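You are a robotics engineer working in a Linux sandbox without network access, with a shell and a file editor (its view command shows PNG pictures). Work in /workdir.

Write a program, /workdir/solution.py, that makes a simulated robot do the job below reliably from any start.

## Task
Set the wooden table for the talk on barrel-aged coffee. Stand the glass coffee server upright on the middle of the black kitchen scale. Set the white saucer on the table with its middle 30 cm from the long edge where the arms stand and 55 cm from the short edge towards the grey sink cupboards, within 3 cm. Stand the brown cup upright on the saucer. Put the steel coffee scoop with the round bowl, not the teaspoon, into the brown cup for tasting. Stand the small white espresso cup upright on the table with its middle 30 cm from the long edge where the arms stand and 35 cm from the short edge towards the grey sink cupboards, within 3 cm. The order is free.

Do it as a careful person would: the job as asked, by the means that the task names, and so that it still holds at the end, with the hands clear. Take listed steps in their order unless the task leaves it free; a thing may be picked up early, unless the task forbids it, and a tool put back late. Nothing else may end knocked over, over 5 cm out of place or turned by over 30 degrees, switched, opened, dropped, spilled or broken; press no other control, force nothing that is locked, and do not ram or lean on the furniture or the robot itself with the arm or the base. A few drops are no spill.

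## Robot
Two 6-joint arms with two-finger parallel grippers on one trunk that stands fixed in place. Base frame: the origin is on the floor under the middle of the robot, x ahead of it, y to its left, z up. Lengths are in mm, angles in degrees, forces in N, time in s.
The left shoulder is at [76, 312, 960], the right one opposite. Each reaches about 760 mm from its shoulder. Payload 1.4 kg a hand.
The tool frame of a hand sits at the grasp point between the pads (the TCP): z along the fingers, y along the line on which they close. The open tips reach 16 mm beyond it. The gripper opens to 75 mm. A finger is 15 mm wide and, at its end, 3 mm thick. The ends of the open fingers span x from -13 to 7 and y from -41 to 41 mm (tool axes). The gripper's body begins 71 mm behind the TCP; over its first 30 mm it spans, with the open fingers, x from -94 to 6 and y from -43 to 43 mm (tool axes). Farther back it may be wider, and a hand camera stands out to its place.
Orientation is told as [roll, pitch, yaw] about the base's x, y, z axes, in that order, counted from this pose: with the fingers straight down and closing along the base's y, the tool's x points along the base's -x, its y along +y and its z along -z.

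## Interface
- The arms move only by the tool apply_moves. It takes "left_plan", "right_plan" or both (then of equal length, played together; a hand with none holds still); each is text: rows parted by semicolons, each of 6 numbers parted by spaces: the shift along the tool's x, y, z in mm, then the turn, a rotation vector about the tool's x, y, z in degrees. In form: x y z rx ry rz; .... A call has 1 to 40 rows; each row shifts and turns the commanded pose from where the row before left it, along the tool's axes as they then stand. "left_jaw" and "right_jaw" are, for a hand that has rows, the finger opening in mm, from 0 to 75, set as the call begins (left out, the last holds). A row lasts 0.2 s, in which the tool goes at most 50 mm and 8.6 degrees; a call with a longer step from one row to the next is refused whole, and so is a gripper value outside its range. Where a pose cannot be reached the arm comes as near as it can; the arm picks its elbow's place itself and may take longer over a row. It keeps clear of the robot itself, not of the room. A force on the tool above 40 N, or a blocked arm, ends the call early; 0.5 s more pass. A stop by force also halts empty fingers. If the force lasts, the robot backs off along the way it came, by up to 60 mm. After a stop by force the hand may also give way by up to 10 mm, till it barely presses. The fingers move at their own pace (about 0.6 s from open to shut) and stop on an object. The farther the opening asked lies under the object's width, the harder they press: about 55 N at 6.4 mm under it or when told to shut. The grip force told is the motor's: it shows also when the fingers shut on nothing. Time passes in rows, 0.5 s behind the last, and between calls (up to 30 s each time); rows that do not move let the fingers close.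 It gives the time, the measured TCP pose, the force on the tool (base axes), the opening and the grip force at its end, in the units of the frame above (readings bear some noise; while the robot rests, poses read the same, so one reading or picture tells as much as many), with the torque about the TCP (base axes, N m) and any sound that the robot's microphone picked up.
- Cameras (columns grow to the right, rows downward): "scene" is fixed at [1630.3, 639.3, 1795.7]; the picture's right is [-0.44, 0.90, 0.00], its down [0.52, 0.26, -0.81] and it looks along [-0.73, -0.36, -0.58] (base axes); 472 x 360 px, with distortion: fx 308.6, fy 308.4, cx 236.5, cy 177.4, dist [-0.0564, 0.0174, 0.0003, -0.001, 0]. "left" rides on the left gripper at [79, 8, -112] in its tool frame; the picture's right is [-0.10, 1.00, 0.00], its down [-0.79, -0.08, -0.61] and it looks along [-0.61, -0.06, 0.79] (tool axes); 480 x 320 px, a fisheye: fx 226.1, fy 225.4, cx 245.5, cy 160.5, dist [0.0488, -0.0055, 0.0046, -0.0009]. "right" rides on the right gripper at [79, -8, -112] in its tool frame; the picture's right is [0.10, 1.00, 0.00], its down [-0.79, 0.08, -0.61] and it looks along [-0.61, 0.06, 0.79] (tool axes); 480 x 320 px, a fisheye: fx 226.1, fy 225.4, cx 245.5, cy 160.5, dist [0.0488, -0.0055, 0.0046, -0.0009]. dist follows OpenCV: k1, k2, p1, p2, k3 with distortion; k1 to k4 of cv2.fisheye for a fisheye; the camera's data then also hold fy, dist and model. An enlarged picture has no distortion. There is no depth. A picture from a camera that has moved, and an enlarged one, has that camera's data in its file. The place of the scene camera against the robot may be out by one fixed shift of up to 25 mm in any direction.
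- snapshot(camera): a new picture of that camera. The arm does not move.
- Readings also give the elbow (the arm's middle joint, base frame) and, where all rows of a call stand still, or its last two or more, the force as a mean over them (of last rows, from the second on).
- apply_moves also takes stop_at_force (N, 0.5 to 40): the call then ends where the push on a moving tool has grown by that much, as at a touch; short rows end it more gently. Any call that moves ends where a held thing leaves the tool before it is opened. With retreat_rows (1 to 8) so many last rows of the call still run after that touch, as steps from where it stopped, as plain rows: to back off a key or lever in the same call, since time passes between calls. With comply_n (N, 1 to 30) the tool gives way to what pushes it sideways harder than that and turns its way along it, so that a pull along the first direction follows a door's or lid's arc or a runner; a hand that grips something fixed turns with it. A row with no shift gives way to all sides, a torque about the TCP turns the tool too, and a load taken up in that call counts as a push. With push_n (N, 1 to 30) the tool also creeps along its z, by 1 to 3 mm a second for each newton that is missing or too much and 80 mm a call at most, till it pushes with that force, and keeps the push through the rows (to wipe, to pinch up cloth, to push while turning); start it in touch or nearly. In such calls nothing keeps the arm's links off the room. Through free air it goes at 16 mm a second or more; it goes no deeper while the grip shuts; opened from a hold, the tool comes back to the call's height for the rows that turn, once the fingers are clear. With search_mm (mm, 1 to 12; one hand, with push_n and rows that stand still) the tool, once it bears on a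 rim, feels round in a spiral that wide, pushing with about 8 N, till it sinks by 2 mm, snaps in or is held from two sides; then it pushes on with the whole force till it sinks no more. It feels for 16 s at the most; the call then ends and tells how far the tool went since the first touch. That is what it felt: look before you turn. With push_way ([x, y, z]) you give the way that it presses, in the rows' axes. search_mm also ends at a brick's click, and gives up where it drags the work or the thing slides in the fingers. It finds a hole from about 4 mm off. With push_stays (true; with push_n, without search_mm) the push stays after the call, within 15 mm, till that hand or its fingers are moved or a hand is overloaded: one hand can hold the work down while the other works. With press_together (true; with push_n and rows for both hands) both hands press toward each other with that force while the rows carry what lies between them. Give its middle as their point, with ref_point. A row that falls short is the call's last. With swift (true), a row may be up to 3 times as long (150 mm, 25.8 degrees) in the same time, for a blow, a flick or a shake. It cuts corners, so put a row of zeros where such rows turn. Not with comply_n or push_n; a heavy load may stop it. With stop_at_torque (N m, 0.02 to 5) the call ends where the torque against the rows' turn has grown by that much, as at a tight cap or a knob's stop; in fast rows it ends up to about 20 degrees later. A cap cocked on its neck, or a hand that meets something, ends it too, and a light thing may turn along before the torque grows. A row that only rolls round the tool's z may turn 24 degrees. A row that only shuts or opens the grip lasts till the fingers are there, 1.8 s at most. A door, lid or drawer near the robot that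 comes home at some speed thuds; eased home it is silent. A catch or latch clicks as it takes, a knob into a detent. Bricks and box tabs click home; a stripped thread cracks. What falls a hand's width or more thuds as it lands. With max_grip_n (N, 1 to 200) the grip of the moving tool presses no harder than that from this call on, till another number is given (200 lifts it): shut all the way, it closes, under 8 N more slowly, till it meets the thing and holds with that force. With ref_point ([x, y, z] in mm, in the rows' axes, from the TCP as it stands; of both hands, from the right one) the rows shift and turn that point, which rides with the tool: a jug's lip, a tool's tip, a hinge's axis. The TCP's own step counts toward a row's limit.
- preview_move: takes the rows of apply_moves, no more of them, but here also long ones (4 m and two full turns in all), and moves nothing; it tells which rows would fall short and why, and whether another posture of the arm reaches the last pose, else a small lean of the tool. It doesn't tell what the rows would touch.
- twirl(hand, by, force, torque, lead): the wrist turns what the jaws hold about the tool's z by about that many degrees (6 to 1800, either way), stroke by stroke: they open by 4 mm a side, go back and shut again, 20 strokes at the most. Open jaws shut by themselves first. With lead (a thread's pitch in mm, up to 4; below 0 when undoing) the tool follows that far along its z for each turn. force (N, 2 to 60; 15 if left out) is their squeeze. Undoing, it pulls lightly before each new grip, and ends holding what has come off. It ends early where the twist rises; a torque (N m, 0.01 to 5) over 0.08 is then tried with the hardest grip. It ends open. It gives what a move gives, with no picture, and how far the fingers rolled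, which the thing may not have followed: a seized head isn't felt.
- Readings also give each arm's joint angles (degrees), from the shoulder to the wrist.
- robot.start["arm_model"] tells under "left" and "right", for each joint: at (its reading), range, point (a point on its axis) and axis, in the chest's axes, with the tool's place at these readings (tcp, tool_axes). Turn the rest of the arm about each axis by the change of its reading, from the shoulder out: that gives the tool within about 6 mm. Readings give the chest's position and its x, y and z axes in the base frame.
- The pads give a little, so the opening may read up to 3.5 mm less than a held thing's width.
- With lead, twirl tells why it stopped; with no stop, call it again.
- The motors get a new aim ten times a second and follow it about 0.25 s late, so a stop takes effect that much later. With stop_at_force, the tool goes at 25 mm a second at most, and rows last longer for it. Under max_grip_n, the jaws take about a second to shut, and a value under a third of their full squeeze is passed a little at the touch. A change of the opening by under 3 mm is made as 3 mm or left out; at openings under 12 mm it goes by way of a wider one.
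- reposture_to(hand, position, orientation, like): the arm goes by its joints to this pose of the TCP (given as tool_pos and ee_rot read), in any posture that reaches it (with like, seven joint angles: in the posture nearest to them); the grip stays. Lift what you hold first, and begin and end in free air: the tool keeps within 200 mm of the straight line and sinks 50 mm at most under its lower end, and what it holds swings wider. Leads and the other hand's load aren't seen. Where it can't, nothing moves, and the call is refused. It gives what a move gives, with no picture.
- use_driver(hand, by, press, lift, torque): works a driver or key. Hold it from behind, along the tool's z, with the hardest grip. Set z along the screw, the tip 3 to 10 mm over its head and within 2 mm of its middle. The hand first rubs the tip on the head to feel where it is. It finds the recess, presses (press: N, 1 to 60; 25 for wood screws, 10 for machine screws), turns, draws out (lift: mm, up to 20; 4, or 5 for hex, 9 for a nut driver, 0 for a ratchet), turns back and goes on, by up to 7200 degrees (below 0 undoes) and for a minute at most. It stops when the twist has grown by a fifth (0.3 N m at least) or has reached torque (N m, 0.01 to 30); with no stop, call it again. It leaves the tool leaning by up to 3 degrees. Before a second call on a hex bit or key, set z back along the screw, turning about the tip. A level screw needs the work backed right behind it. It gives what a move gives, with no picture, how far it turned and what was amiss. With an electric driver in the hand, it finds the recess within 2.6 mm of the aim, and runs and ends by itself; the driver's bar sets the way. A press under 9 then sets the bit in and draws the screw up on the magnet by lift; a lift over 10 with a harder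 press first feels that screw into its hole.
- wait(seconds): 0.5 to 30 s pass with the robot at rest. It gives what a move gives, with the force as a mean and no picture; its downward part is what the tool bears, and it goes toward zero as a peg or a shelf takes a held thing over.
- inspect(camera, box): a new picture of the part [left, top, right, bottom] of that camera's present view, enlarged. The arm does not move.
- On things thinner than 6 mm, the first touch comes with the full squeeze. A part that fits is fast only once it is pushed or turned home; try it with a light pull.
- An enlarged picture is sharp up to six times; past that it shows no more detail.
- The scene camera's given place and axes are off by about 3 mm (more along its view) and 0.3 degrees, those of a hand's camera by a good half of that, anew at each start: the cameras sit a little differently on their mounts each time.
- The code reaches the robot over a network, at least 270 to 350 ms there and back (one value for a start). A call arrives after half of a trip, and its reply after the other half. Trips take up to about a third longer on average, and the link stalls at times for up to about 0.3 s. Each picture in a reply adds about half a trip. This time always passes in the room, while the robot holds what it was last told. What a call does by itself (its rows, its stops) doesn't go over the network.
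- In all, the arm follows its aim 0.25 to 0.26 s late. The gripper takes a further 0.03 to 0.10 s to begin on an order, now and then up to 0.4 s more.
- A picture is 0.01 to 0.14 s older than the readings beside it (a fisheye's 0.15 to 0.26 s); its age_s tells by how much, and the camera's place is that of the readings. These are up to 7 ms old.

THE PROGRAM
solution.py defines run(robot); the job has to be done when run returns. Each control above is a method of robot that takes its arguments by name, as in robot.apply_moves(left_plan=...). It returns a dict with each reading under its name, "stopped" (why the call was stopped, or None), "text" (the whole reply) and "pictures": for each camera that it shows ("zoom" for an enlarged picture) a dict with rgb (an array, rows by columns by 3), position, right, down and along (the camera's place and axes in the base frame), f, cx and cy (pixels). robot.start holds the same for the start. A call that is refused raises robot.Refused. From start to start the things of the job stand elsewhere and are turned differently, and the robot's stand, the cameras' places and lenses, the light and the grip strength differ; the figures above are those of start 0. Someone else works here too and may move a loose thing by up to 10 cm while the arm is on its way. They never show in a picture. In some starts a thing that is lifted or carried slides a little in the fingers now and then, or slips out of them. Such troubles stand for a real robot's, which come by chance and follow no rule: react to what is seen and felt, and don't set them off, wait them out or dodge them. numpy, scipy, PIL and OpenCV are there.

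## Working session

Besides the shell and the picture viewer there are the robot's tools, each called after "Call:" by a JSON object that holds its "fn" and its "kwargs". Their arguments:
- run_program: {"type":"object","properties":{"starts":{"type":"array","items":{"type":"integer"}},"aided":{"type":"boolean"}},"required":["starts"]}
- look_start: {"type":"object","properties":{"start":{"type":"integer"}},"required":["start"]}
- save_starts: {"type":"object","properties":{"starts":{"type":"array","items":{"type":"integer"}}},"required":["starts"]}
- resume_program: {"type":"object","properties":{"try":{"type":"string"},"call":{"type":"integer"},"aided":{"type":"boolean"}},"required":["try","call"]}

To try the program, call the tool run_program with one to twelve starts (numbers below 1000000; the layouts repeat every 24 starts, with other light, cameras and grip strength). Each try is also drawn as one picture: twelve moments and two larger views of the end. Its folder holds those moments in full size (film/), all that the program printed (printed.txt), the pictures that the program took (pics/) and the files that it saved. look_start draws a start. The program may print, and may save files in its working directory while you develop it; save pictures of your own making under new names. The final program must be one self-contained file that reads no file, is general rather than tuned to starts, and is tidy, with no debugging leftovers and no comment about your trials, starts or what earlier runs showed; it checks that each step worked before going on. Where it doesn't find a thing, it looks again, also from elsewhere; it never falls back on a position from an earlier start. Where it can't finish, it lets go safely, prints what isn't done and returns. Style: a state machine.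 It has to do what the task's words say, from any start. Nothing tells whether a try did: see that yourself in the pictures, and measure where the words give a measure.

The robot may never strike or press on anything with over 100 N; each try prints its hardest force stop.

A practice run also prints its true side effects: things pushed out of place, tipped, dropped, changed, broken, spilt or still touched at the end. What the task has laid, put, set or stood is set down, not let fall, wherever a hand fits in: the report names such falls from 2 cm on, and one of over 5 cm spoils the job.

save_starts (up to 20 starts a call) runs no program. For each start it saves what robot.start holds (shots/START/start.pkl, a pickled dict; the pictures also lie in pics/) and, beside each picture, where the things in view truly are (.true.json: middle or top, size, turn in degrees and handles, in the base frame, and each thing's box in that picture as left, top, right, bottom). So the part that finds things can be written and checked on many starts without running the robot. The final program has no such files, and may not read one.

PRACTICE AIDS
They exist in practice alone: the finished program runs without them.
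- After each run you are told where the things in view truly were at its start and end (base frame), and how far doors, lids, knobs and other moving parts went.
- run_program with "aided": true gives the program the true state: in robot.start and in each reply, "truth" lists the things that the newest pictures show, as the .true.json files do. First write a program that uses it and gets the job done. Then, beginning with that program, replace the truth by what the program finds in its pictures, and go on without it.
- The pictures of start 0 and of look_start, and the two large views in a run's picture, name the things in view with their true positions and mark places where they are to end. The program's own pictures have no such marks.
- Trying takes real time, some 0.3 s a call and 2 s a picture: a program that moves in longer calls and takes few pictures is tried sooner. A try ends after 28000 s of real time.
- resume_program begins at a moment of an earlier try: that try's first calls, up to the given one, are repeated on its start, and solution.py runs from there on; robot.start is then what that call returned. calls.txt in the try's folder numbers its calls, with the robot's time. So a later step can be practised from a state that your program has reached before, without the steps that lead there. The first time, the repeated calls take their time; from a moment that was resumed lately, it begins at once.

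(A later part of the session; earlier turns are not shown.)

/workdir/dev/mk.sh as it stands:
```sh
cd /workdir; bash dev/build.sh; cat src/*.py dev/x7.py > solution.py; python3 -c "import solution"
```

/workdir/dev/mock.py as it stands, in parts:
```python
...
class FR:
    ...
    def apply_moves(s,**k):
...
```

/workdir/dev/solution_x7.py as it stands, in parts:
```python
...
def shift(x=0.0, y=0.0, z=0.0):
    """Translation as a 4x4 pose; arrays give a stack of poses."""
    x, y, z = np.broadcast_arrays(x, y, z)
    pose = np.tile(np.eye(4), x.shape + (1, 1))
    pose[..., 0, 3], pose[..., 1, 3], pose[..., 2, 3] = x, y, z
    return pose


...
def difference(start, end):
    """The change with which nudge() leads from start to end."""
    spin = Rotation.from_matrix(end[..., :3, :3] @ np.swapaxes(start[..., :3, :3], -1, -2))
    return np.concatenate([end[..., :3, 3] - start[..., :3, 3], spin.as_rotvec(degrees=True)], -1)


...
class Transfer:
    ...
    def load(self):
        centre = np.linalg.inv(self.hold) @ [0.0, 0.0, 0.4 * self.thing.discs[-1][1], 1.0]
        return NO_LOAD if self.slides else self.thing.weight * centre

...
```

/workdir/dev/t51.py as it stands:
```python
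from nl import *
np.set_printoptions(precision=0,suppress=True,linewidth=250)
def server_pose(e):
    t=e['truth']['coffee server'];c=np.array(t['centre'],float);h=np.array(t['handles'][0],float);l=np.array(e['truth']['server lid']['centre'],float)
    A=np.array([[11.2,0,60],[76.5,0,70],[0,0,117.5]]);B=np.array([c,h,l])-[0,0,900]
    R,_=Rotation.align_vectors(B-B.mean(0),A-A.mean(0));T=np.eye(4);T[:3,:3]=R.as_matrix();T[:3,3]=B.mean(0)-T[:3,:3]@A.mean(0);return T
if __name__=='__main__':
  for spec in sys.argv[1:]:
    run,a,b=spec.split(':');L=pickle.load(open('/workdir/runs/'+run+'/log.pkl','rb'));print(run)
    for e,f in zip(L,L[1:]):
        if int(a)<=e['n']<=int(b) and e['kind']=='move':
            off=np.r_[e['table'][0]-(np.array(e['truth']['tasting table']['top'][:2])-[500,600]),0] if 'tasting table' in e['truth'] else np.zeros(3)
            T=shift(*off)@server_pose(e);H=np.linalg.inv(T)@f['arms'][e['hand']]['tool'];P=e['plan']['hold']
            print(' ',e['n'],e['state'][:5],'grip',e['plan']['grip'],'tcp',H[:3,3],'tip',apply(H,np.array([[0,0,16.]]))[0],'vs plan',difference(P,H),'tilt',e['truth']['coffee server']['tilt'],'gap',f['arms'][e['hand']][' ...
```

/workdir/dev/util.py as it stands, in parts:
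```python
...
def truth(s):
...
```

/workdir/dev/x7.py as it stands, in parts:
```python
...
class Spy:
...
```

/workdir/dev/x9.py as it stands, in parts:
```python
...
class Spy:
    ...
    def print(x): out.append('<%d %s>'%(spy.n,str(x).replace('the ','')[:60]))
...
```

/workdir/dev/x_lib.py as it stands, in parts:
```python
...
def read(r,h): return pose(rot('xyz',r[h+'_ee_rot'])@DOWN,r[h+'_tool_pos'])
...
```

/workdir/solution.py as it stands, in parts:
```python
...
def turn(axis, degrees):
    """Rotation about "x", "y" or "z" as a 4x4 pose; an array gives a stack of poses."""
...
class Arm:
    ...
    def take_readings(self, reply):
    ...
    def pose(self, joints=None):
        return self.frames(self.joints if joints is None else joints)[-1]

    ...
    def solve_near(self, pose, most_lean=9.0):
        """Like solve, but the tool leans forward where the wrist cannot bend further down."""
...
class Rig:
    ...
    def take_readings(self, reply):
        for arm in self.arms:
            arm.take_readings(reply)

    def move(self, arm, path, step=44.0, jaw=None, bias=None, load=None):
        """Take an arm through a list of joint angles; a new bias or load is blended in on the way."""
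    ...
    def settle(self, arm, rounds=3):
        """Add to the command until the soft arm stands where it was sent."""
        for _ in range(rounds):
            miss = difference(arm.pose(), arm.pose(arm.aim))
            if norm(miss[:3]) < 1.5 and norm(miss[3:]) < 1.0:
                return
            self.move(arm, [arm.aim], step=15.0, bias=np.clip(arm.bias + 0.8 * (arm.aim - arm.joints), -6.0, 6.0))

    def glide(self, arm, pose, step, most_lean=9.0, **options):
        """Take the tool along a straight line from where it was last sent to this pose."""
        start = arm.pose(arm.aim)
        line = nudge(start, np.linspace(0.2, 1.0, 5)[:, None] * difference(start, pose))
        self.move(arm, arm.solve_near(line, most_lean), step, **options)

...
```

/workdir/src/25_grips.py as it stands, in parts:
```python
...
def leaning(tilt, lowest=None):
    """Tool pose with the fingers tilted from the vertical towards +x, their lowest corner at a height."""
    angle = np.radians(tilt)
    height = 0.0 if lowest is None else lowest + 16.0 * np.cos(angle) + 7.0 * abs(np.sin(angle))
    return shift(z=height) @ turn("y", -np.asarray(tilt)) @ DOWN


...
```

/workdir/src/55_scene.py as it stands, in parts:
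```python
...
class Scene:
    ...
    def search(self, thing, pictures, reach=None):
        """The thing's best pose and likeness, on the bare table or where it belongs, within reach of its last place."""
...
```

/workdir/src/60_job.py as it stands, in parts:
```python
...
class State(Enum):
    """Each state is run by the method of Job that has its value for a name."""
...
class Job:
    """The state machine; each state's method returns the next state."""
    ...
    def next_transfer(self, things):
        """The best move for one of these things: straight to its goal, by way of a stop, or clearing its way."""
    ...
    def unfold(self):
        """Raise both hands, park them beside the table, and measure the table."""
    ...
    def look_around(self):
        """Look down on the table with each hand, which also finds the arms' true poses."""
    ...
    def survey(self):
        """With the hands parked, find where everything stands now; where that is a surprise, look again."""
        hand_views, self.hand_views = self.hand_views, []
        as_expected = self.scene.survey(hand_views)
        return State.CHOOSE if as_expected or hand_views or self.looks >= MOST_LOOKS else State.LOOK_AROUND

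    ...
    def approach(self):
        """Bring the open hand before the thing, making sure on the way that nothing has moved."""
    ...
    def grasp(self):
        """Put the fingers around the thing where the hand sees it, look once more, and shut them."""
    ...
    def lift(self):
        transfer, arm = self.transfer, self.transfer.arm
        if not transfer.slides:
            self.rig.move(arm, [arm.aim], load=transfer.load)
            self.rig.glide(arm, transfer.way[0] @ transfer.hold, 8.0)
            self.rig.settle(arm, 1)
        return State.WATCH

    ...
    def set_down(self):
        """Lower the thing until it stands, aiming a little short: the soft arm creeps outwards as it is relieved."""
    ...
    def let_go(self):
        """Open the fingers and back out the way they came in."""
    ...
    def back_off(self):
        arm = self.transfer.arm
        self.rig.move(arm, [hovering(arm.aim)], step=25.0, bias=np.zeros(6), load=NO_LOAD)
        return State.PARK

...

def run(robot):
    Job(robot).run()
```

```bash
cd /workdir/dev; cat > t54.py <<'E'
from t51 import *
import re
for run in sys.argv[1:]:
    L=pickle.load(open('/workdir/runs/'+run+'/log.pkl','rb'));print(run)
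    for e,f in zip(L,L[1:]):
        if e['kind']=='move' and e['thing']=='server' and e['plan']['grip']>=7 and e['state'] in('grasp','lift','watch','carry','set_down','let_go'):
            off=np.r_[e['table'][0]-(np.array(e['truth']['tasting table']['top'][:2])-[500,600]),0] if 'tasting table' in e['truth'] else np.zeros(3)
            T=shift(*off)@server_pose(e);A=f['arms'][e['hand']];H=np.linalg.inv(T)@A['tool'];P=e['plan']['hold']
            print(' ',e['n'],e['state'][:5],'B' if e['stopped'] else '','g',e['plan']['grip'],'srv',T[:3,3],'yaw',e['truth']['coffee server']['yaw'],'tcp z%.0f'%A['tool'][2,3],'vs plan',difference(P,H),'tilt',e['truth']['coffee server']['tilt'],'gap',A['gap'])
E
python t54.py 021_start56 021_start61 021_start44
```

```text
021_start56
  208 grasp  g 7 srv [463.  -5.  -0.] yaw -3.0 tcp z94 vs plan [27. 43. 18.  1. -0.  1.] tilt 0 gap 25.6
  209 grasp  g 7 srv [463.  -5.  -0.] yaw -3.0 tcp z99 vs plan [25. 42. 23.  1.  0.  1.] tilt 0 gap 25.6
  210 grasp  g 7 srv [464.  -6.  -0.] yaw -5.0 tcp z78 vs plan [ 7.  4.  2.  0. -1.  6.] tilt 0 gap 25.6
  211 grasp  g 7 srv [465.  -4.  -0.] yaw -7.0 tcp z78 vs plan [ 7.  4.  2. -1. -0.  7.] tilt 0 gap 25.6
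  212 grasp  g 7 srv [466.  -2.   0.] yaw -8.0 tcp z78 vs plan [ 6.  4.  2.  0. -0.  7.] tilt 0 gap 25.6
  215 grasp  g 7 srv [476.  -0.   7.] yaw 2.0 tcp z77 vs plan [ 7.  5.  3. -8. -5. -3.] tilt 8 gap 10.7
  216 grasp  g 7 srv [476.  -0.   7.] yaw 2.0 tcp z77 vs plan [ 7.  5.  3. -8. -5. -3.] tilt 8 gap 10.7
  217 lift  g 7 srv [478.  -1.   7.] yaw 2.0 tcp z79 vs plan [ 7.  4.  5. -8. -4. -3.] tilt 9 gap 10.7
  218 lift  g 7 srv [481.  -8.   9.] yaw -1.0 tcp z82 vs plan [ 7.  4.  5. -8. -4. -4.] tilt 10 gap 10.7
  219 lift  g 7 srv [476.  -6.  21.] yaw 0.0 tcp z94 vs plan [ 6.  5.  5. -7. -5. -4.] tilt 9 gap 10.7
  222 watch  g 7 srv [475.  -7.  21.] yaw 0.0 tcp z95 vs plan [ 7.  5.  6. -8. -4. -3.] tilt 9 gap 10.7
  223 carry  g 7 srv [510.  -9.  29.] yaw 26.0 tcp z135 vs plan [  7.  11.  11. -31.  28. -33.] tilt 36 gap 9.9
  225 lift  g 7 srv [512. -10.  30.] yaw 26.0 tcp z135 vs plan [  7.  11.  11. -32.  27. -33.] tilt 36 gap 9.9
  226 lift  g 7 srv [511. -10.  30.] yaw 26.0 tcp z135 vs plan [  7.  11.  11. -31.  28. -33.] tilt 36 gap 9.9
  227 lift  g 7 srv [514. -10.  30.] yaw 27.0 tcp z133 vs plan [  6.  10.   8. -31.  28. -33.] tilt 36 gap 9.9
  228 watch  g 7 srv [517.  -8.  29.] yaw 27.0 tcp z132 vs plan [  6.  10.   8. -31.  28. -33.] tilt 35 gap 9.9
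  229 watch  g 7 srv [518.  -9.  29.] yaw 27.0 tcp z131 vs plan [  5.   9.   7. -31.  28. -34.] tilt 35 gap 9.9
  230 set_d  g 7 srv [529.  -4.  26.] yaw 28.0 tcp z125 vs plan [  5.   8.   7. -29.  28. -35.] tilt 32 gap 9.9
  231 set_d B g 7 srv [529.  -3.  25.] yaw 29.0 tcp z128 vs plan [  6.   8.  10. -30.  28. -35.] tilt 31 gap 9.9
  232 set_d  g 7 srv [529.  -3.  25.] yaw 29.0 tcp z128 vs plan [  6.   7.  10. -30.  28. -35.] tilt 31 gap 9.9
  233 let_g  g 7 srv [519.   8.  13.] yaw 6.0 tcp z127 vs plan [  3.  12.  21. -10.  25.  -7.] tilt 16 gap 25.8
  234 let_g  g 7 srv [519.   9.  13.] yaw 7.0 tcp z127 vs plan [  3.  13.  21. -10.  25.  -8.] tilt 16 gap 25.8
  235 let_g  g 7 srv [519.   9.  13.] yaw 7.0 tcp z125 vs plan [  2.  13.  21. -10.  24.  -8.] tilt 16 gap 25.8
  236 let_g  g 7 srv [519.   5.  -0.] yaw 12.0 tcp z141 vs plan [  6.  38.  66.  -5.  10. -14.] tilt 0 gap 25.8
021_start61
  88 grasp  g 19 srv [509. 270.  -0.] yaw 14.0 tcp z93 vs plan [ 10. -58.  17.  -0.   0.  -3.] tilt 0 gap 26.2
  89 grasp  g 19 srv [509. 270.  -0.] yaw 14.0 tcp z90 vs plan [ 13. -58.  14.  -0.  -0.  -3.] tilt 0 gap 26.2
  90 grasp  g 19 srv [509. 270.  -0.] yaw 16.0 tcp z73 vs plan [  5. -15.  -3.   1.   0.  -5.] tilt 0 gap 26.2
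  91 grasp  g 19 srv [508. 268.  -0.] yaw 18.0 tcp z73 vs plan [  4. -15.  -3.   1.  -0.  -7.] tilt 0 gap 26.2
  94 grasp  g 19 srv [514. 267.   5.] yaw 13.0 tcp z70 vs plan [  8. -16.  -4.   5.  -6.  -3.] tilt 6 gap 11.4
  95 grasp  g 19 srv [514. 267.   5.] yaw 13.0 tcp z70 vs plan [  8. -16.  -3.   5.  -7.  -3.] tilt 6 gap 11.4
  96 lift  g 19 srv [519. 265.   6.] yaw 12.0 tcp z71 vs plan [  9. -15.  -2.   5.  -6.  -2.] tilt 7 gap 11.4
  97 lift  g 19 srv [523. 266.  24.] yaw 12.0 tcp z89 vs plan [  8. -15.  -2.   6.  -6.  -2.] tilt 7 gap 11.4
  98 lift  g 19 srv [525. 265.  28.] yaw 12.0 tcp z95 vs plan [  8. -16.  -1.   5.  -6.  -2.] tilt 7 gap 11.4
  101 watch  g 19 srv [526. 266.  29.] yaw 12.0 tcp z96 vs plan [  8. -16.  -1.   4.  -6.  -2.] tilt 8 gap 11.4
  102 carry  g 19 srv [593. 303.  48.] yaw 20.0 tcp z111 vs plan [  6. -19.  -3.   5.  -6.  -2.] tilt 9 gap 11.4
  105 watch  g 19 srv [593. 305.  41.] yaw 21.0 tcp z105 vs plan [  6. -19.  -3.   5.  -6.  -2.] tilt 8 gap 11.4
  106 carry  g 19 srv [604. 309.  49.] yaw 22.0 tcp z113 vs plan [  6. -18.  -3.   4.  -6.  -1.] tilt 8 gap 11.4
  109 watch  g 19 srv [602. 312.  48.] yaw 22.0 tcp z113 vs plan [  6. -19.  -2.   5.  -6.  -2.] tilt 8 gap 11.4
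  110 carry  g 19 srv [612. 320.  55.] yaw 23.0 tcp z119 vs plan [  6. -18.  -3.   5.  -6.  -2.] tilt 8 gap 11.4
  113 watch  g 19 srv [612. 320.  53.] yaw 24.0 tcp z118 vs plan [  6. -18.  -3.   5.  -5.  -2.] tilt 8 gap 11.4
  114 carry  g 19 srv [673. 363.  53.] yaw 32.0 tcp z118 vs plan [  4. -20.  -3.   4.  -6.  -1.] tilt 8 gap 11.4
  117 carry  g 19 srv [727. 420.  56.] yaw 41.0 tcp z122 vs plan [  4. -21.  -2.   5.  -5.  -2.] tilt 8 gap 11.4
  120 watch  g 19 srv [726. 422.  54.] yaw 41.0 tcp z119 vs plan [  3. -21.  -3.   6.  -5.  -2.] tilt 8 gap 11.4
  121 carry  g 19 srv [736. 478.  53.] yaw 46.0 tcp z119 vs plan [  3. -21.  -3.   6.  -5.  -2.] tilt 8 gap 11.4
  123 watch  g 19 srv [737. 479.  53.] yaw 46.0 tcp z118 vs plan [  3. -21.  -3.   6.  -5.  -2.] tilt 8 gap 11.4
  124 set_d  g 19 srv [743. 479.  24.] yaw 46.0 tcp z89 vs plan [  4. -21.  -2.   5.  -5.  -1.] tilt 8 gap 11.4
  125 set_d  g 19 srv [742. 479.  24.] yaw 47.0 tcp z86 vs plan [  4. -21.  -5.   5.  -6.  -1.] tilt 8 gap 11.4
  126 let_g  g 19 srv [740. 476.  18.] yaw 52.0 tcp z83 vs plan [  9. -26. -11.  -0.  -0.  -6.] tilt 0 gap 26.2
  127 let_g  g 19 srv [740. 476.  18.] yaw 52.0 tcp z83 vs plan [  9. -26. -10.  -0.  -0.  -6.] tilt 0 gap 26.2
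  128 let_g  g 19 srv [740. 476.  18.] yaw 52.0 tcp z85 vs plan [ 11. -26.  -9.  -0.  -1.  -6.] tilt 0 gap 26.2
  129 let_g  g 19 srv [740. 476.  18.] yaw 52.0 tcp z109 vs plan [ 15. -75.  15.  -0.  -1.  -6.] tilt 0 gap 26.2
021_start44
  94 grasp  g 11 srv [508. 241.  -0.] yaw -90.0 tcp z94 vs plan [15. 54. 18.  0.  0.  1.] tilt 0 gap 25.8
  95 grasp  g 11 srv [508. 241.  -0.] yaw -90.0 tcp z95 vs plan [14. 52. 19.  0.  0.  0.] tilt 0 gap 25.8
  96 grasp  g 11 srv [511. 243.  -0.] yaw -96.0 tcp z74 vs plan [ 3. 16. -2.  0.  0.  7.] tilt 0 gap 25.8
  97 grasp  g 11 srv [511. 244.  -0.] yaw -98.0 tcp z74 vs plan [ 3. 16. -2.  0.  0.  9.] tilt 0 gap 25.8
  98 grasp  g 11 srv [513. 244.  -0.] yaw -98.0 tcp z74 vs plan [ 2. 16. -2.  1. -0.  9.] tilt 0 gap 25.8
  101 grasp  g 11 srv [511. 235.   6.] yaw -95.0 tcp z70 vs plan [ 5. 16. -2. -4. -7.  6.] tilt 8 gap 11.3
  102 grasp  g 11 srv [511. 235.   6.] yaw -95.0 tcp z70 vs plan [ 5. 16. -2. -4. -7.  6.] tilt 8 gap 11.3
  103 lift  g 11 srv [512. 232.   8.] yaw -95.0 tcp z75 vs plan [ 4. 16. -0. -5. -6.  7.] tilt 8 gap 11.3
  104 lift  g 11 srv [514. 229.  22.] yaw -95.0 tcp z88 vs plan [ 5. 17.  0. -4. -7.  6.] tilt 8 gap 11.3
  105 lift  g 11 srv [508. 228.  29.] yaw -96.0 tcp z95 vs plan [ 6. 16.  1. -5. -6.  6.] tilt 8 gap 11.3
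  108 watch  g 11 srv [509. 229.  31.] yaw -96.0 tcp z96 vs plan [ 7. 16.  1. -3. -7.  6.] tilt 8 gap 11.3
  109 carry  g 11 srv [578. 265.  63.] yaw -88.0 tcp z129 vs plan [ 7. 16.  0. -4. -7.  6.] tilt 7 gap 11.3
  112 watch  g 11 srv [579. 267.  55.] yaw -87.0 tcp z121 vs plan [ 7. 16. -0. -4. -6.  6.] tilt 8 gap 11.3
  113 carry  g 11 srv [642. 310.  56.] yaw -79.0 tcp z122 vs plan [ 7. 16.  0. -4. -6.  7.] tilt 8 gap 11.3
  116 watch  g 11 srv [644. 310.  54.] yaw -78.0 tcp z120 vs plan [ 7. 17.  0. -5. -7.  7.] tilt 8 gap 11.3
  117 carry  g 11 srv [698. 371.  52.] yaw -70.0 tcp z119 vs plan [ 8. 16.  2. -4. -7.  6.] tilt 8 gap 11.3
  119 watch  g 11 srv [695. 370.  52.] yaw -70.0 tcp z119 vs plan [ 8. 16.  1. -6. -6.  7.] tilt 8 gap 11.3
  120 carry  g 11 srv [701. 409.  52.] yaw -66.0 tcp z118 vs plan [ 8. 16.  1. -5. -7.  6.] tilt 8 gap 11.3
  122 set_d  g 11 srv [699. 409.  29.] yaw -66.0 tcp z96 vs plan [ 9. 16.  1. -5. -7.  6.] tilt 8 gap 11.3
  123 set_d  g 11 srv [698. 409.  24.] yaw -66.0 tcp z90 vs plan [ 9. 16. -1. -4. -7.  7.] tilt 8 gap 11.3
  124 let_g  g 11 srv [696. 412.  18.] yaw -74.0 tcp z88 vs plan [12. 21. -6.  1. -0. 14.] tilt 0 gap 26.5
  125 let_g  g 11 srv [696. 412.  18.] yaw -74.0 tcp z89 vs plan [12. 21. -5.  1. -0. 14.] tilt 0 gap 26.5
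  126 let_g  g 11 srv [696. 412.  18.] yaw -74.0 tcp z90 vs plan [12. 21. -4.  1.  0. 14.] tilt 0 gap 26.5
  127 let_g  g 11 srv [696. 412.  18.] yaw -74.0 tcp z110 vs plan [12. 71. 16.  1.  0. 14.] tilt 0 gap 26.5
```

```bash
cd /workdir; cp src_old4/25_grips.py src/25_grips.py; cp src_old4/60_job.py src/60_job.py; python3 - <<'E'
s=open('dev/x7.py').read()
i=s.index("def run(robot):")
s=s[:i]+'''
VARIANTS=[(55,14,-8,70),(60,14,-10,70),(65,14,-14,70),(70,14,-18,70),(76,14,-24,70),(50,12,-4,70),(64,18,-14,70),(55,14,-8,70)]
def run(robot):
    spy=Spy(robot);job=spy.job=Job(spy);rig=job.rig
    job.unfold();job.look_around();job.survey()
    S=job.server;T0=job.next_transfer([S]);arm=T0.arm;g=T0.grip;print('grip',g,arm.hand)
    way=-1. if g<15 else 1.;skew=[30.,22.,14.,5.][(g-7)%8//2]
    def tilt(): return spy.truth['coffee server']['tilt']
    first=True
    for z,d,slant,slope in VARIANTS:
        x=np.interp(z+14,[48,60,74,89,102],[76.5,80,80,75,67])-1.
        H=shift(x,0,z+14)@turn('y',slant)@turn('z',way*(90+skew))@shift(d,0,-14.)@leaning(slope)@shift(-7.,0,-16.)
        S.grips.holds[g]=H;S.grips.entries[g]=H@shift(z=-48.)
        T=job.transfer=replace(T0,start=S.pose,goal=S.pose,way=(shift(z=40.)@S.pose)[None])
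        try:
            if first: job.approach()
            else: rig.move(arm,[arm.solve_near(S.pose@T.entry)],step=25.);rig.settle(arm,2)
            first=False
            r=job.grasp()
            if r is not State.LIFT: print('no grasp');continue
            out=['t%d gap%.1f'%(tilt(),arm.gap)];job.lift();out.append('up t%d z%d'%(tilt(),spy.truth['coffee server']['centre'][2]-960))
            for f in (35,25,18,12,7,3):
                rep=spy.apply_moves(**{arm.hand+'_plan':';'.join(['0 0 0 0 0 0']*5),'max_grip_n':f,arm.hand+'_jaw':0.});rig.take_readings(rep)
                out.append('%d:t%d/%.0f/%.0f'%(f,tilt(),rep[arm.hand+'_grip_force'],arm.gap))
                if tilt()>14: break
            rig.take_readings(spy.apply_moves(**{arm.hand+'_plan':'0 0 0 0 0 0','max_grip_n':200,arm.hand+'_jaw':0.}))
            print((z,d,slant,slope),' '.join(out))
            job.set_down()
        except Interrupted as x: print('int',x)
        job.let_go();job.back_off()
        t=spy.truth['coffee server'];off=rig.table.corner-(np.array(spy.truth['tasting table']['top'][:2])-[500,600])
        if t['tilt']>5: print('tipped');break
        S.pose=shift(*(np.array(t['centre'][:2])+off))@turn('z',t['yaw']+180)@shift(-11.2)
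'''
open('dev/x10.py','w').write(s)
E
grep -n "def tp" -A8 dev/tl.py; cat src/*.py dev/x10.py > solution.py; python3 -c "import solution"
```

```text
3:def tp(e,name):
4-    n,off,dy=KEY[name];t=e['truth'].get(n)
5-    if t is None or e['table'] is None: return None
6-    c=t.get('centre',t.get('top'));tc=np.array(e['truth']['tasting table']['top'][:2])-[500,600]
7-    return shift(*(np.array(c[:2])-tc+e['table'][0]),c[2]-900)@turn('z',t['yaw']+dy)@shift(off)
8-if __name__=='__main__':
9-    L=pickle.load(open(f'/workdir/runs/{sys.argv[1]}/log.pkl','rb'));last=None;prev={}
10-    for k,e in enumerate(L):
11-        key=(e['state'],e['thing']);s=''
```

```bash
cd /workdir; head -2 dev/tl.py
```

```text
from show import *
KEY={'saucer':('saucer',0,0),'brown cup':('coffee cup',-13,180),'espresso cup':('espresso cup',-10,180),'server':('coffee server',-11.2,180),'scoop':('coffee scoop',-53.5,0),'scale':('kitchen scale pan',-18,90)}
```

Call:
{"fn": "run_program", "kwargs": {"starts": [61,44], "aided": true}}

```text
start 61: the program ran to its end; ended at 241 s after 134 calls; force stops 0; side effects: none; picture: runs/022_start61/film.png
truly, at the start (base frame, mm): coffee server middle [496.0, 257.0, 960.0], turned 14.0 degrees; kitchen scale pan top [722.0, 470.0, 918.0], turned -90.0 degrees; saucer middle [726.0, 275.0, 910.0], turned 179.0 degrees; tasting table top [850.0, 175.0, 900.0], turned -90.0 degrees; coffee cup middle [440.0, 92.0, 929.0], turned 72.0 degrees; espresso cup middle [638.0, -149.0, 922.0], turned -125.0 degrees; coffee scoop middle [403.0, 510.0, 912.0], turned 137.0 degrees; server lid middle [507.0, 260.0, 1017.0], turned 14.0 degrees; kitchen scale tare button middle [618.0, 415.0, 919.0], slid to -0.0 (shut 0.0,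 open 2.0); kitchen scale middle [704.0, 470.0, 909.0], turned -90.0 degrees
truly, at the end (base frame, mm): coffee server middle [481.0, 228.0, 960.0], turned -18.0 degrees; kitchen scale pan top [722.0, 470.0, 918.0], turned -90.0 degrees; saucer middle [726.0, 275.0, 910.0], turned 179.0 degrees; tasting table top [850.0, 175.0, 900.0], turned -90.0 degrees; coffee cup middle [440.0, 92.0, 929.0], turned 72.0 degrees; espresso cup middle [638.0, -149.0, 922.0], turned -125.0 degrees; coffee scoop middle [403.0, 510.0, 912.0], turned 137.0 degrees; server lid middle [491.0, 225.0, 1017.0], turned -18.0 degrees; kitchen scale tare button middle [618.0, 415.0, 919.0], slid to -0.0 (shut 0.0, open 2.0); kitchen scale middle [704.0, 470.0, 909.0], turned -90.0 degrees
truly, parts that move: kitchen scale tare button slides from 0 (shut) to 2 (open) mm: -0 at the start, -0 to -0 on the way, -0 at the end
grip 19 left
(55, 14, -8, 70) t0 gap11.4 up t26 z19 35:t35/33/10
(60, 14, -10, 70) t1 gap11.8 up t0 z43 35:t1/34/12 25:t4/26/11 18:t35/14/10
int the left arm fell short
int the left arm fell short
int the left arm fell short
int the left arm fell short
int the left arm fell short
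int the left arm fell short

start 44: the program ran to its end; ended at 425 s after 250 calls; force stops 0; side effects: none; picture: runs/022_start44/film.png
truly, at the start (base frame, mm): coffee server middle [500.0, 254.0, 960.0], turned -90.0 degrees; kitchen scale pan top [688.0, 423.0, 918.0], turned -90.0 degrees; saucer middle [665.0, 181.0, 910.0], turned 92.0 degrees; tasting table top [850.0, 75.0, 900.0], turned -90.0 degrees; coffee cup middle [482.0, 20.0, 929.0], turned 137.0 degrees; espresso cup middle [425.0, -219.0, 922.0], turned -160.0 degrees; coffee scoop middle [463.0, 453.0, 912.0], turned -52.0 degrees; server lid middle [500.0, 243.0, 1017.0], turned -90.0 degrees; kitchen scale middle [670.0, 423.0, 909.0], turned -90.0 degrees
truly, at the end (base frame, mm): coffee server middle [510.0, 320.0, 960.0], turned -6.0 degrees; kitchen scale pan top [701.0, 434.0, 918.0], turned -93.0 degrees; saucer middle [665.0, 181.0, 910.0], turned 92.0 degrees; tasting table top [850.0, 75.0, 900.0], turned -90.0 degrees; coffee cup middle [482.0, 20.0, 929.0], turned 137.0 degrees; espresso cup middle [425.0, -219.0, 922.0], turned -160.0 degrees; coffee scoop middle [463.0, 453.0, 912.0], turned -52.0 degrees; server lid middle [521.0, 319.0, 1017.0], turned -6.0 degrees; kitchen scale tare button middle [594.0, 385.0, 919.0], slid to -0.0 (shut 0.0, open 2.0); kitchen scale middle [683.0, 435.0, 909.0], turned -93.0 degrees
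truly, parts that move: kitchen scale tare button slides from 0 (shut) to 2 (open) mm: -0 at the start, -0 to -0 on the way, -0 at the end
grip 11 left
(55, 14, -8, 70) t1 gap12.0 up t1 z38 35:t1/36/12 25:t25/21/10
(60, 14, -10, 70) t3 gap11.5 up t3 z34 35:t3/36/12 25:t29/22/10
(65, 14, -14, 70) t2 gap11.5 up t2 z34 35:t3/36/12 25:t5/22/11 18:t30/16/10
(70, 14, -18, 70) t3 gap12.2 up t5 z33 35:t5/36/12 25:t23/23/10
(76, 14, -24, 70) t2 gap11.8 up t3 z37 35:t3/36/12 25:t25/22/10
(50, 12, -4, 70) t0 gap12.4 up t1 z35 35:t4/34/12 25:t4/24/12 18:t4/18/12 12:t29/11/12
(64, 18, -14, 70) t2 gap12.0 up t4 z33 35:t5/36/11 25:t5/24/12 18:t31/15/10
(55, 14, -8, 70) t0 gap11.8 up t21 z27 35:t21/36/11
```

```bash
cd /workdir; python3 - <<'E'
s=open('dev/x7.py').read()
i=s.index("def run(robot):")
s=s[:i]+'''
VARIANTS=[(55,14,-8,70,14),(50,12,-4,70,14),(46,12,-2,70,14),(52,18,-6,70,14),(52,12,-8,60,14),(50,10,-8,50,14),(55,14,-8,70,30),(50,14,-4,70,30),(50,12,-4,70,5)]*2
def server_pose(truth):
    t=truth['coffee server'];c=np.array(t['centre'],float);h=np.array(t['handles'][0],float);l=np.array(truth['server lid']['centre'],float)
    A=np.array([[11.2,0,60],[76.5,0,70],[0,0,117.5]]);B=np.array([c,h,l])-[0,0,900]
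    R,_=Rotation.align_vectors(B-B.mean(0),A-A.mean(0));T=np.eye(4);T[:3,:3]=R.as_matrix();T[:3,3]=B.mean(0)-T[:3,:3]@A.mean(0);return T
def run(robot):
    spy=Spy(robot);job=spy.job=Job(spy);rig=job.rig
    job.unfold();job.look_around();job.survey()
    S=job.server;T0=job.next_transfer([S]);arm=T0.arm;g=T0.grip;print('grip',g,arm.hand)
    way=-1. if g<15 else 1.;home=S.pose
    off=rig.table.corner-(np.array(spy.truth['tasting table']['top'][:2])-[500,600])
    def tilt(): return spy.truth['coffee server']['tilt']
    first=True
    for z,d,slant,slope,skew in VARIANTS:
        x=np.interp(z+14,[48,60,74,89,102],[76.5,80,80,75,67])-1.
        H=shift(x,0,z+14)@turn('y',slant)@turn('z',way*(90+skew))@shift(d,0,-14.)@leaning(slope)@shift(-7.,0,-16.)
        S.grips.holds[g]=H;S.grips.entries[g]=H@shift(z=-48.)
        T=job.transfer=replace(T0,start=S.pose,goal=home,way=(shift(z=22.)@S.pose)[None])
        try:
            if first: job.approach()
            else: rig.move(arm,[arm.solve_near(S.pose@T.entry)],step=25.);rig.settle(arm,2)
            first=False
            r=job.grasp()
            if r is not State.LIFT: print('no grasp');continue
            rel=np.linalg.inv(shift(*off)@server_pose(spy.truth))@arm.pose()
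            out=['d%s t%d gap%.1f'%(np.round(difference(H,rel)).astype(int),tilt(),arm.gap)];job.lift();t0=tilt();out.append('up t%d z%d'%(tilt(),spy.truth['coffee server']['centre'][2]-960))
            rig.glide(arm,shift(z=22.)@home@H,12.);rig.settle(arm,1);t1=tilt();out.append('t%d z%d'%(t1,spy.truth['coffee server']['centre'][2]-960))
            for f in (40,32,26,21,17,13,9,5):
                rep=spy.apply_moves(**{arm.hand+'_plan':';'.join(['0 0 0 0 0 0']*3),'max_grip_n':f,arm.hand+'_jaw':0.});rig.take_readings(rep)
                if tilt()>t1+4: break
            out.append('SLIP at %d: t%d'%(f,tilt()))
            rig.take_readings(spy.apply_moves(**{arm.hand+'_plan':'0 0 0 0 0 0','max_grip_n':200,arm.hand+'_jaw':0.}))
            print((z,d,slant,slope,skew),' '.join(out))
            job.set_down()
        except Interrupted as x: print('int',x)
        try: job.let_go();job.back_off()
        except Interrupted as x: print('int',x)
        t=spy.truth['coffee server']
        if t['tilt']>5: print('tipped');break
        S.pose=shift(*(np.array(t['centre'][:2])+off))@turn('z',t['yaw']+180)@shift(-11.2)
'''
open('dev/x10.py','w').write(s)
E
cat src/*.py dev/x10.py > solution.py; python3 -c "import solution"
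```

```text
(no output)
```

Call:
{"fn": "run_program", "kwargs": {"starts": [61,44,58], "aided": true}}

```text
start 61: the program ran to its end; ended at 805 s after 547 calls; force stops 0; side effects: none; picture: runs/023_start61/film.png
truly, at the start (base frame, mm): coffee server middle [496.0, 257.0, 960.0], turned 14.0 degrees; kitchen scale pan top [722.0, 470.0, 918.0], turned -90.0 degrees; saucer middle [726.0, 275.0, 910.0], turned 179.0 degrees; tasting table top [850.0, 175.0, 900.0], turned -90.0 degrees; coffee cup middle [440.0, 92.0, 929.0], turned 72.0 degrees; espresso cup middle [638.0, -149.0, 922.0], turned -125.0 degrees; coffee scoop middle [403.0, 510.0, 912.0], turned 137.0 degrees; server lid middle [507.0, 260.0, 1017.0], turned 14.0 degrees; kitchen scale tare button middle [618.0, 415.0, 919.0], slid to -0.0 (shut 0.0, open 2.0); kitchen scale middle [704.0, 470.0, 909.0], turned -90.0 degrees
truly, at the end (base frame, mm): coffee server middle [500.0, 242.0, 960.0], turned -6.0 degrees; kitchen scale pan top [722.0, 470.0, 918.0], turned -90.0 degrees; saucer middle [726.0, 275.0, 910.0], turned 179.0 degrees; tasting table top [850.0, 175.0, 900.0], turned -90.0 degrees; coffee cup middle [440.0, 92.0, 929.0], turned 72.0 degrees; espresso cup middle [638.0, -149.0, 922.0], turned -125.0 degrees; coffee scoop middle [403.0, 510.0, 912.0], turned 137.0 degrees; server lid middle [511.0, 241.0, 1017.0], turned -6.0 degrees; kitchen scale tare button middle [618.0, 415.0, 919.0], slid to -0.0 (shut 0.0, open 2.0); kitchen scale middle [704.0, 470.0, 909.0], turned -90.0 degrees
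truly, parts that move: kitchen scale tare button slides from 0 (shut) to 2 (open) mm: -0 at the start, -0 to -0 on the way, -0 at the end
grip 19 left
(55, 14, -8, 70, 14) d[ 3 -2 -4  0 -1  1] t1 gap11.4 up t2 z24 t2 z24 SLIP at 26: t11
int the left arm cannot reach its aim
(50, 12, -4, 70, 14) d[ 3  1 -3  1 -2  3] t2 gap11.4 up t2 z24 t2 z22 SLIP at 40: t7
(46, 12, -2, 70, 14) d[ 2  2 -5  1  0  0] t0 gap12.5 up t4 z17 t3 z23 SLIP at 17: t25
(52, 18, -6, 70, 14) d[ 4  0 -3  3 -3  5] t3 gap11.4 up t4 z28 t4 z24 SLIP at 26: t17
(52, 12, -8, 60, 14) d[ 3 -5 -9  1  0 -3] t1 gap14.1 up t10 z15 t10 z20 SLIP at 26: t18
(50, 10, -8, 50, 14) d[  4 -16  -4   0   0  -8] t0 gap11.8 up t8 z7 t9 z10 SLIP at 9: t15
(55, 14, -8, 70, 30) d[ 0  1 -1  2 -1  7] t2 gap11.0 up t4 z17 t3 z22 SLIP at 40: t17
(50, 14, -4, 70, 30) d[ 5  0 -5  0  1 -2] t0 gap11.0 up t1 z24 t1 z20 SLIP at 21: t15
(50, 12, -4, 70, 5) d[ 3 -6 -6  1  4 -4] t1 gap11.8 up t5 z16 t4 z22 SLIP at 17: t15
(55, 14, -8, 70, 14) d[ 4 -1 -6  1 -1  0] t1 gap11.8 up t2 z31 t1 z27 SLIP at 21: t21
(50, 12, -4, 70, 14) d[ 4  1 -3  1 -2  1] t2 gap11.4 up t2 z20 t2 z23 SLIP at 17: t18
(46, 12, -2, 70, 14) d[ 4  0 -2  1 -1  0] t2 gap11.8 up t2 z19 t1 z21 SLIP at 17: t17
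(52, 18, -6, 70, 14) d[ 4 -5 -3  1 -2  1] t2 gap11.8 up t2 z16 t3 z27 SLIP at 40: t8
(52, 12, -8, 60, 14) d[ 4 -4 -7  2  0  0] t1 gap12.9 up t8 z13 t9 z16 SLIP at 21: t15
(50, 10, -8, 50, 14) d[  5 -15  -5   1   1  -5] t0 gap12.2 up t8 z14 t9 z12 SLIP at 21: t16
(55, 14, -8, 70, 30) d[ 2  1  1  3 -3  5] t3 gap11.0 up t5 z14 t4 z16 SLIP at 40: t15
(50, 14, -4, 70, 30) d[ 5 -1 -4  1  0 -3] t0 gap11.0 up t21 z15 t18 z14 SLIP at 5: t17
int the left arm fell short

start 44: the program ran to its end; ended at 853 s after 560 calls; force stops 0; side effects: none; picture: runs/023_start44/film.png
truly, at the start (base frame, mm): coffee server middle [500.0, 254.0, 960.0], turned -90.0 degrees; kitchen scale pan top [688.0, 423.0, 918.0], turned -90.0 degrees; saucer middle [665.0, 181.0, 910.0], turned 92.0 degrees; tasting table top [850.0, 75.0, 900.0], turned -90.0 degrees; coffee cup middle [482.0, 20.0, 929.0], turned 137.0 degrees; espresso cup middle [425.0, -219.0, 922.0], turned -160.0 degrees; coffee scoop middle [463.0, 453.0, 912.0], turned -52.0 degrees; server lid middle [500.0, 243.0, 1017.0], turned -90.0 degrees; kitchen scale middle [670.0, 423.0, 909.0], turned -90.0 degrees
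truly, at the end (base frame, mm): coffee server middle [498.0, 258.0, 960.0], turned -93.0 degrees; kitchen scale pan top [688.0, 423.0, 918.0], turned -90.0 degrees; saucer middle [665.0, 181.0, 910.0], turned 92.0 degrees; tasting table top [850.0, 75.0, 900.0], turned -90.0 degrees; coffee cup middle [482.0, 20.0, 929.0], turned 137.0 degrees; espresso cup middle [425.0, -219.0, 922.0], turned -160.0 degrees; coffee scoop middle [463.0, 453.0, 912.0], turned -52.0 degrees; server lid middle [498.0, 247.0, 1017.0], turned -93.0 degrees; kitchen scale tare button middle [584.0, 368.0, 919.0], slid to -0.0 (shut 0.0, open 2.0); kitchen scale middle [670.0, 423.0, 909.0], turned -90.0 degrees
truly, parts that move: kitchen scale tare button slides from 0 (shut) to 2 (open) mm: -0 at the start, -0 to -0 on the way, -0 at the end
grip 11 left
(55, 14, -8, 70, 14) d[ 1  1 -3 -1  0  1] t1 gap12.2 up t1 z21 t1 z22 SLIP at 21: t18
(50, 12, -4, 70, 14) d[ 1  2 -1 -1  1  3] t0 gap12.4 up t2 z15 t1 z21 SLIP at 17: t15
int the left arm cannot reach its aim
(46, 12, -2, 70, 14) d[0 2 0 0 1 3] t0 gap12.6 up t1 z15 t2 z17 SLIP at 17: t15
int the left arm cannot reach its aim
(52, 18, -6, 70, 14) d[ 1  6 -1 -1 -1  3] t1 gap12.4 up t1 z22 t1 z20 SLIP at 17: t17
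(52, 12, -8, 60, 14) d[ 1  9 -2 -1  1  6] t1 gap14.3 up t9 z11 t9 z15 SLIP at 13: t16
(50, 10, -8, 50, 14) d[ 0 21  3 -1  0 15] t0 gap10.5 up t7 z5 t8 z6 SLIP at 5: t10
(55, 14, -8, 70, 30) d[ 0  6 -6  2  3  3] t1 gap11.8 up t3 z18 t4 z20 SLIP at 17: t17
int the left arm cannot reach its aim
(50, 14, -4, 70, 30) d[-3  1 -4  1  0  1] t0 gap12.2 up t3 z19 t3 z18 SLIP at 26: t14
int the left arm cannot reach its aim
(50, 12, -4, 70, 5) d[ 2  1 -1  0  0  2] t0 gap12.6 up t2 z17 t2 z19 SLIP at 13: t14
(55, 14, -8, 70, 14) d[ 2  2 -3  1  0  2] t0 gap12.2 up t0 z21 t0 z26 SLIP at 26: t9
(50, 12, -4, 70, 14) d[ 2  2 -1  0  0  2] t0 gap12.2 up t1 z19 t1 z19 SLIP at 17: t14
int the server is not in the fingers
(52, 18, -6, 70, 14) d[ 1  5 -3  1  0  3] t0 gap12.8 up t0 z24 t1 z23 SLIP at 40: t12
(52, 12, -8, 60, 14) d[ 1  8 -3 -1  1  6] t1 gap14.7 up t10 z10 t10 z14 SLIP at 13: t15
(50, 10, -8, 50, 14) d[-1 21  3 -1  1 16] t1 gap10.5 up t6 z5 t7 z6 SLIP at 5: t11
(55, 14, -8, 70, 30) d[-1  5 -3  0  0  3] t0 gap11.1 up t0 z20 t1 z21 SLIP at 17: t15
int the left arm cannot reach its aim
(50, 14, -4, 70, 30) d[-1  1 -2 -1 -1  2] t1 gap11.5 up t3 z20 t4 z18 SLIP at 17: t14
int the left arm cannot reach its aim
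(50, 12, -4, 70, 5) d[ 0 -1  0 -1 -1  1] t1 gap12.6 up t1 z18 t1 z24 SLIP at 26: t8

start 58: the program ran to its end; ended at 844 s after 564 calls; force stops 0; side effects: none; picture: runs/023_start58/film.png
truly, at the start (base frame, mm): coffee server middle [426.0, 101.0, 960.0], turned -90.0 degrees; kitchen scale pan top [614.0, 270.0, 918.0], turned -90.0 degrees; saucer middle [729.0, 95.0, 910.0], turned -93.0 degrees; tasting table top [850.0, -25.0, 900.0], turned -90.0 degrees; coffee cup middle [421.0, -132.0, 929.0], turned -176.0 degrees; espresso cup middle [500.0, -401.0, 922.0], turned -91.0 degrees; coffee scoop middle [425.0, 363.0, 912.0], turned 64.0 degrees; server lid middle [426.0, 90.0, 1017.0], turned -90.0 degrees; kitchen scale middle [596.0, 270.0, 909.0], turned -90.0 degrees
truly, at the end (base frame, mm): coffee server middle [429.0, 108.0, 960.0], turned -100.0 degrees; kitchen scale pan top [614.0, 270.0, 918.0], turned -90.0 degrees; saucer middle [729.0, 95.0, 910.0], turned -93.0 degrees; tasting table top [850.0, -25.0, 900.0], turned -90.0 degrees; coffee cup middle [421.0, -132.0, 929.0], turned -176.0 degrees; espresso cup middle [500.0, -401.0, 922.0], turned -91.0 degrees; coffee scoop middle [425.0, 363.0, 912.0], turned 64.0 degrees; server lid middle [427.0, 97.0, 1017.0], turned -100.0 degrees; kitchen scale tare button middle [510.0, 215.0, 919.0], slid to -0.0 (shut 0.0, open 2.0); kitchen scale middle [596.0, 270.0, 909.0], turned -90.0 degrees
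truly, parts that move: kitchen scale tare button slides from 0 (shut) to 2 (open) mm: -0 at the start, -0 to -0 on the way, -0 at the end
grip 11 left
(55, 14, -8, 70, 14) d[ 2  4 -1  1  2  2] t1 gap11.3 up t3 z15 t3 z16 SLIP at 9: t15
(50, 12, -4, 70, 14) d[ 1  0  0  0  0 -1] t0 gap11.6 up t1 z16 t2 z17 SLIP at 9: t15
int the server is not in the fingers
(52, 18, -6, 70, 14) d[ 0  3 -1  0 -1  0] t0 gap11.9 up t1 z19 t1 z21 SLIP at 21: t17
(52, 12, -8, 60, 14) d[ 2  5 -1  0  0  2] t0 gap14.0 up t9 z8 t8 z16 SLIP at 13: t16
(50, 10, -8, 50, 14) d[ 1 17  6 -1  0  9] t0 gap10.8 up t5 z4 t7 z6 SLIP at 5: t11
(55, 14, -8, 70, 30) d[ 2  4 -1  1  2  3] t1 gap11.1 up t2 z16 t3 z19 SLIP at 26: t12
(50, 14, -4, 70, 30) d[-1  0  1 -2  0  0] t1 gap11.1 up t2 z18 t2 z19 SLIP at 17: t7
(50, 12, -4, 70, 5) d[ 1  3  1 -1  2  2] t1 gap11.6 up t4 z14 t4 z16 SLIP at 13: t11
(55, 14, -8, 70, 14) d[ 1  0 -1  0  0  0] t0 gap11.6 up t0 z20 t1 z23 SLIP at 21: t16
(50, 12, -4, 70, 14) d[1 3 0 0 4 4] t2 gap11.6 up t4 z13 t5 z16 SLIP at 13: t12
int the server is not in the fingers
(52, 18, -6, 70, 14) d[ 1  2 -1 -3 -2 -1] t2 gap11.6 up t3 z20 t2 z21 SLIP at 21: t17
(52, 12, -8, 60, 14) d[ 2  3  0 -2  1 -2] t2 gap12.4 up t9 z8 t9 z13 SLIP at 13: t14
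(50, 10, -8, 50, 14) d[ 1 17  7 -2  0  9] t0 gap10.5 up t5 z4 t6 z5 SLIP at 5: t9
(55, 14, -8, 70, 30) d[1 2 0 1 0 1] t0 gap11.1 up t1 z15 t2 z17 SLIP at 32: t7
(50, 14, -4, 70, 30) d[ 1  2 -2  1  2  1] t2 gap11.9 up t3 z15 t4 z18 SLIP at 26: t15
(50, 12, -4, 70, 5) d[ 1 10 -1 -2  9  8] t6 gap11.3 up t10 z9 t10 z9 SLIP at 5: t15
```

```bash
cd /workdir; for d in runs/01[356]_*; do echo "$d: $(grep -o '<[0-9]* [^>]*\(slipped\|not in fingers\|moved\|not before\)[^>]*>' $d/printed.txt | tr '\n' ' ' | cut -c1-220)"; done | grep '<'
```

```text
runs/013_start26: <728 grasp: scoop is not in fingers> <762 grasp: scoop is not in fingers> <798 grasp: scoop is not in fingers> <888 grasp: scoop is not in fingers> 
runs/013_start27: <478 scoop has been moved> <525 scoop has been moved> <623 scoop has been moved> 
runs/013_start30: <217 grasp: server is not in fingers> <250 grasp: server is not in fingers> <285 grasp: server is not in fingers> <319 grasp: server is not in fingers> <352 grasp: server is not in fingers> <388 grasp: server is not in f
runs/013_start33: <138 scoop has been moved> 
runs/015_start26: <106 server has slipped in fingers> <343 grasp: server is not in fingers> 
runs/015_start30: <116 scale has been moved> 
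runs/015_start31: <115 server has slipped in fingers> <358 scoop is not before hand> 
runs/015_start38: <301 scoop is not before hand> 
runs/015_start39: <148 watch: saucer is not in fingers> 
runs/015_start40: <162 scoop has been moved> <229 scale has been moved> <272 scale has been moved> <368 scale has been moved> <368 server has been moved> <469 scale has been moved> <525 brown cup has slipped in fingers> <593 scale has bee
runs/016_start44: <105 server has slipped in fingers> 
runs/016_start45: <46 espresso cup is not before hand> 
runs/016_start56: <118 server has slipped in fingers> 
runs/016_start61: <108 server has slipped in fingers> <263 brown cup has slipped in fingers> 
```

```bash
cd /workdir/dev; cat > t55.py <<'E'
from nl import *
import glob,os,re
# calls while holding where grip force is low or gap wider than at the grasp
for d in sorted(glob.glob('/workdir/runs/01[2356]_*')+glob.glob('/workdir/runs/021_*')):
    if not os.path.exists(d+'/log.pkl'): continue
    L=pickle.load(open(d+'/log.pkl','rb'));g0=None;out=[]
    for e in L:
        if e['kind']!='move' or not e.get('holding') or e['state'] not in('lift','watch','carry'): 
            if not e.get('holding'): g0=None
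            continue
        h=e['hand'];g=float(re.search(h+r'_finger_gap: (.*)',e['text']).group(1));F=float(re.search(h+r'_grip_force: (.*)',e['text']).group(1))
        if g0 is None: g0=g;F0=F
        if abs(g-g0)>.8 or F<.8*F0: out.append('%d %s %s gap %.1f->%.1f F%.0f->%.0f'%(e['n'],e['thing'][:3],e['state'][:4],g0,g,F0,F));g0=g;F0=F
    if out: print(os.path.basename(d),' | '.join(out[:6]))
E
python t55.py | cut -c1-300
```

```text
013_start26 601 ser lift gap 11.5->10.6 F58->58
013_start27 586 ser lift gap 11.8->10.9 F52->52
013_start28 115 ser carr gap 11.3->0.0 F50->37
013_start31 142 ser carr gap 11.0->10.2 F53->53
013_start32 298 ser carr gap 11.8->11.0 F57->57
013_start33 386 ser lift gap 11.6->10.6 F55->55 | 438 ser lift gap 12.0->11.2 F55->55
013_start34 367 ser lift gap 12.0->11.2 F51->51
013_start36 311 ser lift gap 11.2->10.1 F52->52 | 518 ser carr gap 11.9->11.0 F52->52
015_start26 106 ser carr gap 11.5->10.6 F58->58
015_start31 116 ser lift gap 10.9->10.1 F54->53 | 774 ser lift gap 10.9->10.1 F52->53 | 829 ser lift gap 11.8->11.0 F53->53
015_start40 525 bro carr gap 5.1->3.0 F54->54 | 733 ser carr gap 11.6->10.0 F54->54
016_start44 105 ser carr gap 11.5->10.5 F58->59
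016_start56 118 ser carr gap 11.1->10.1 F57->56
016_start61 108 ser carr gap 11.8->10.3 F55->55 | 263 bro lift gap 5.3->9.5 F55->1 | 264 bro lift gap 9.5->4.9 F1->55 | 323 bro carr gap 4.9->3.8 F55->55
```

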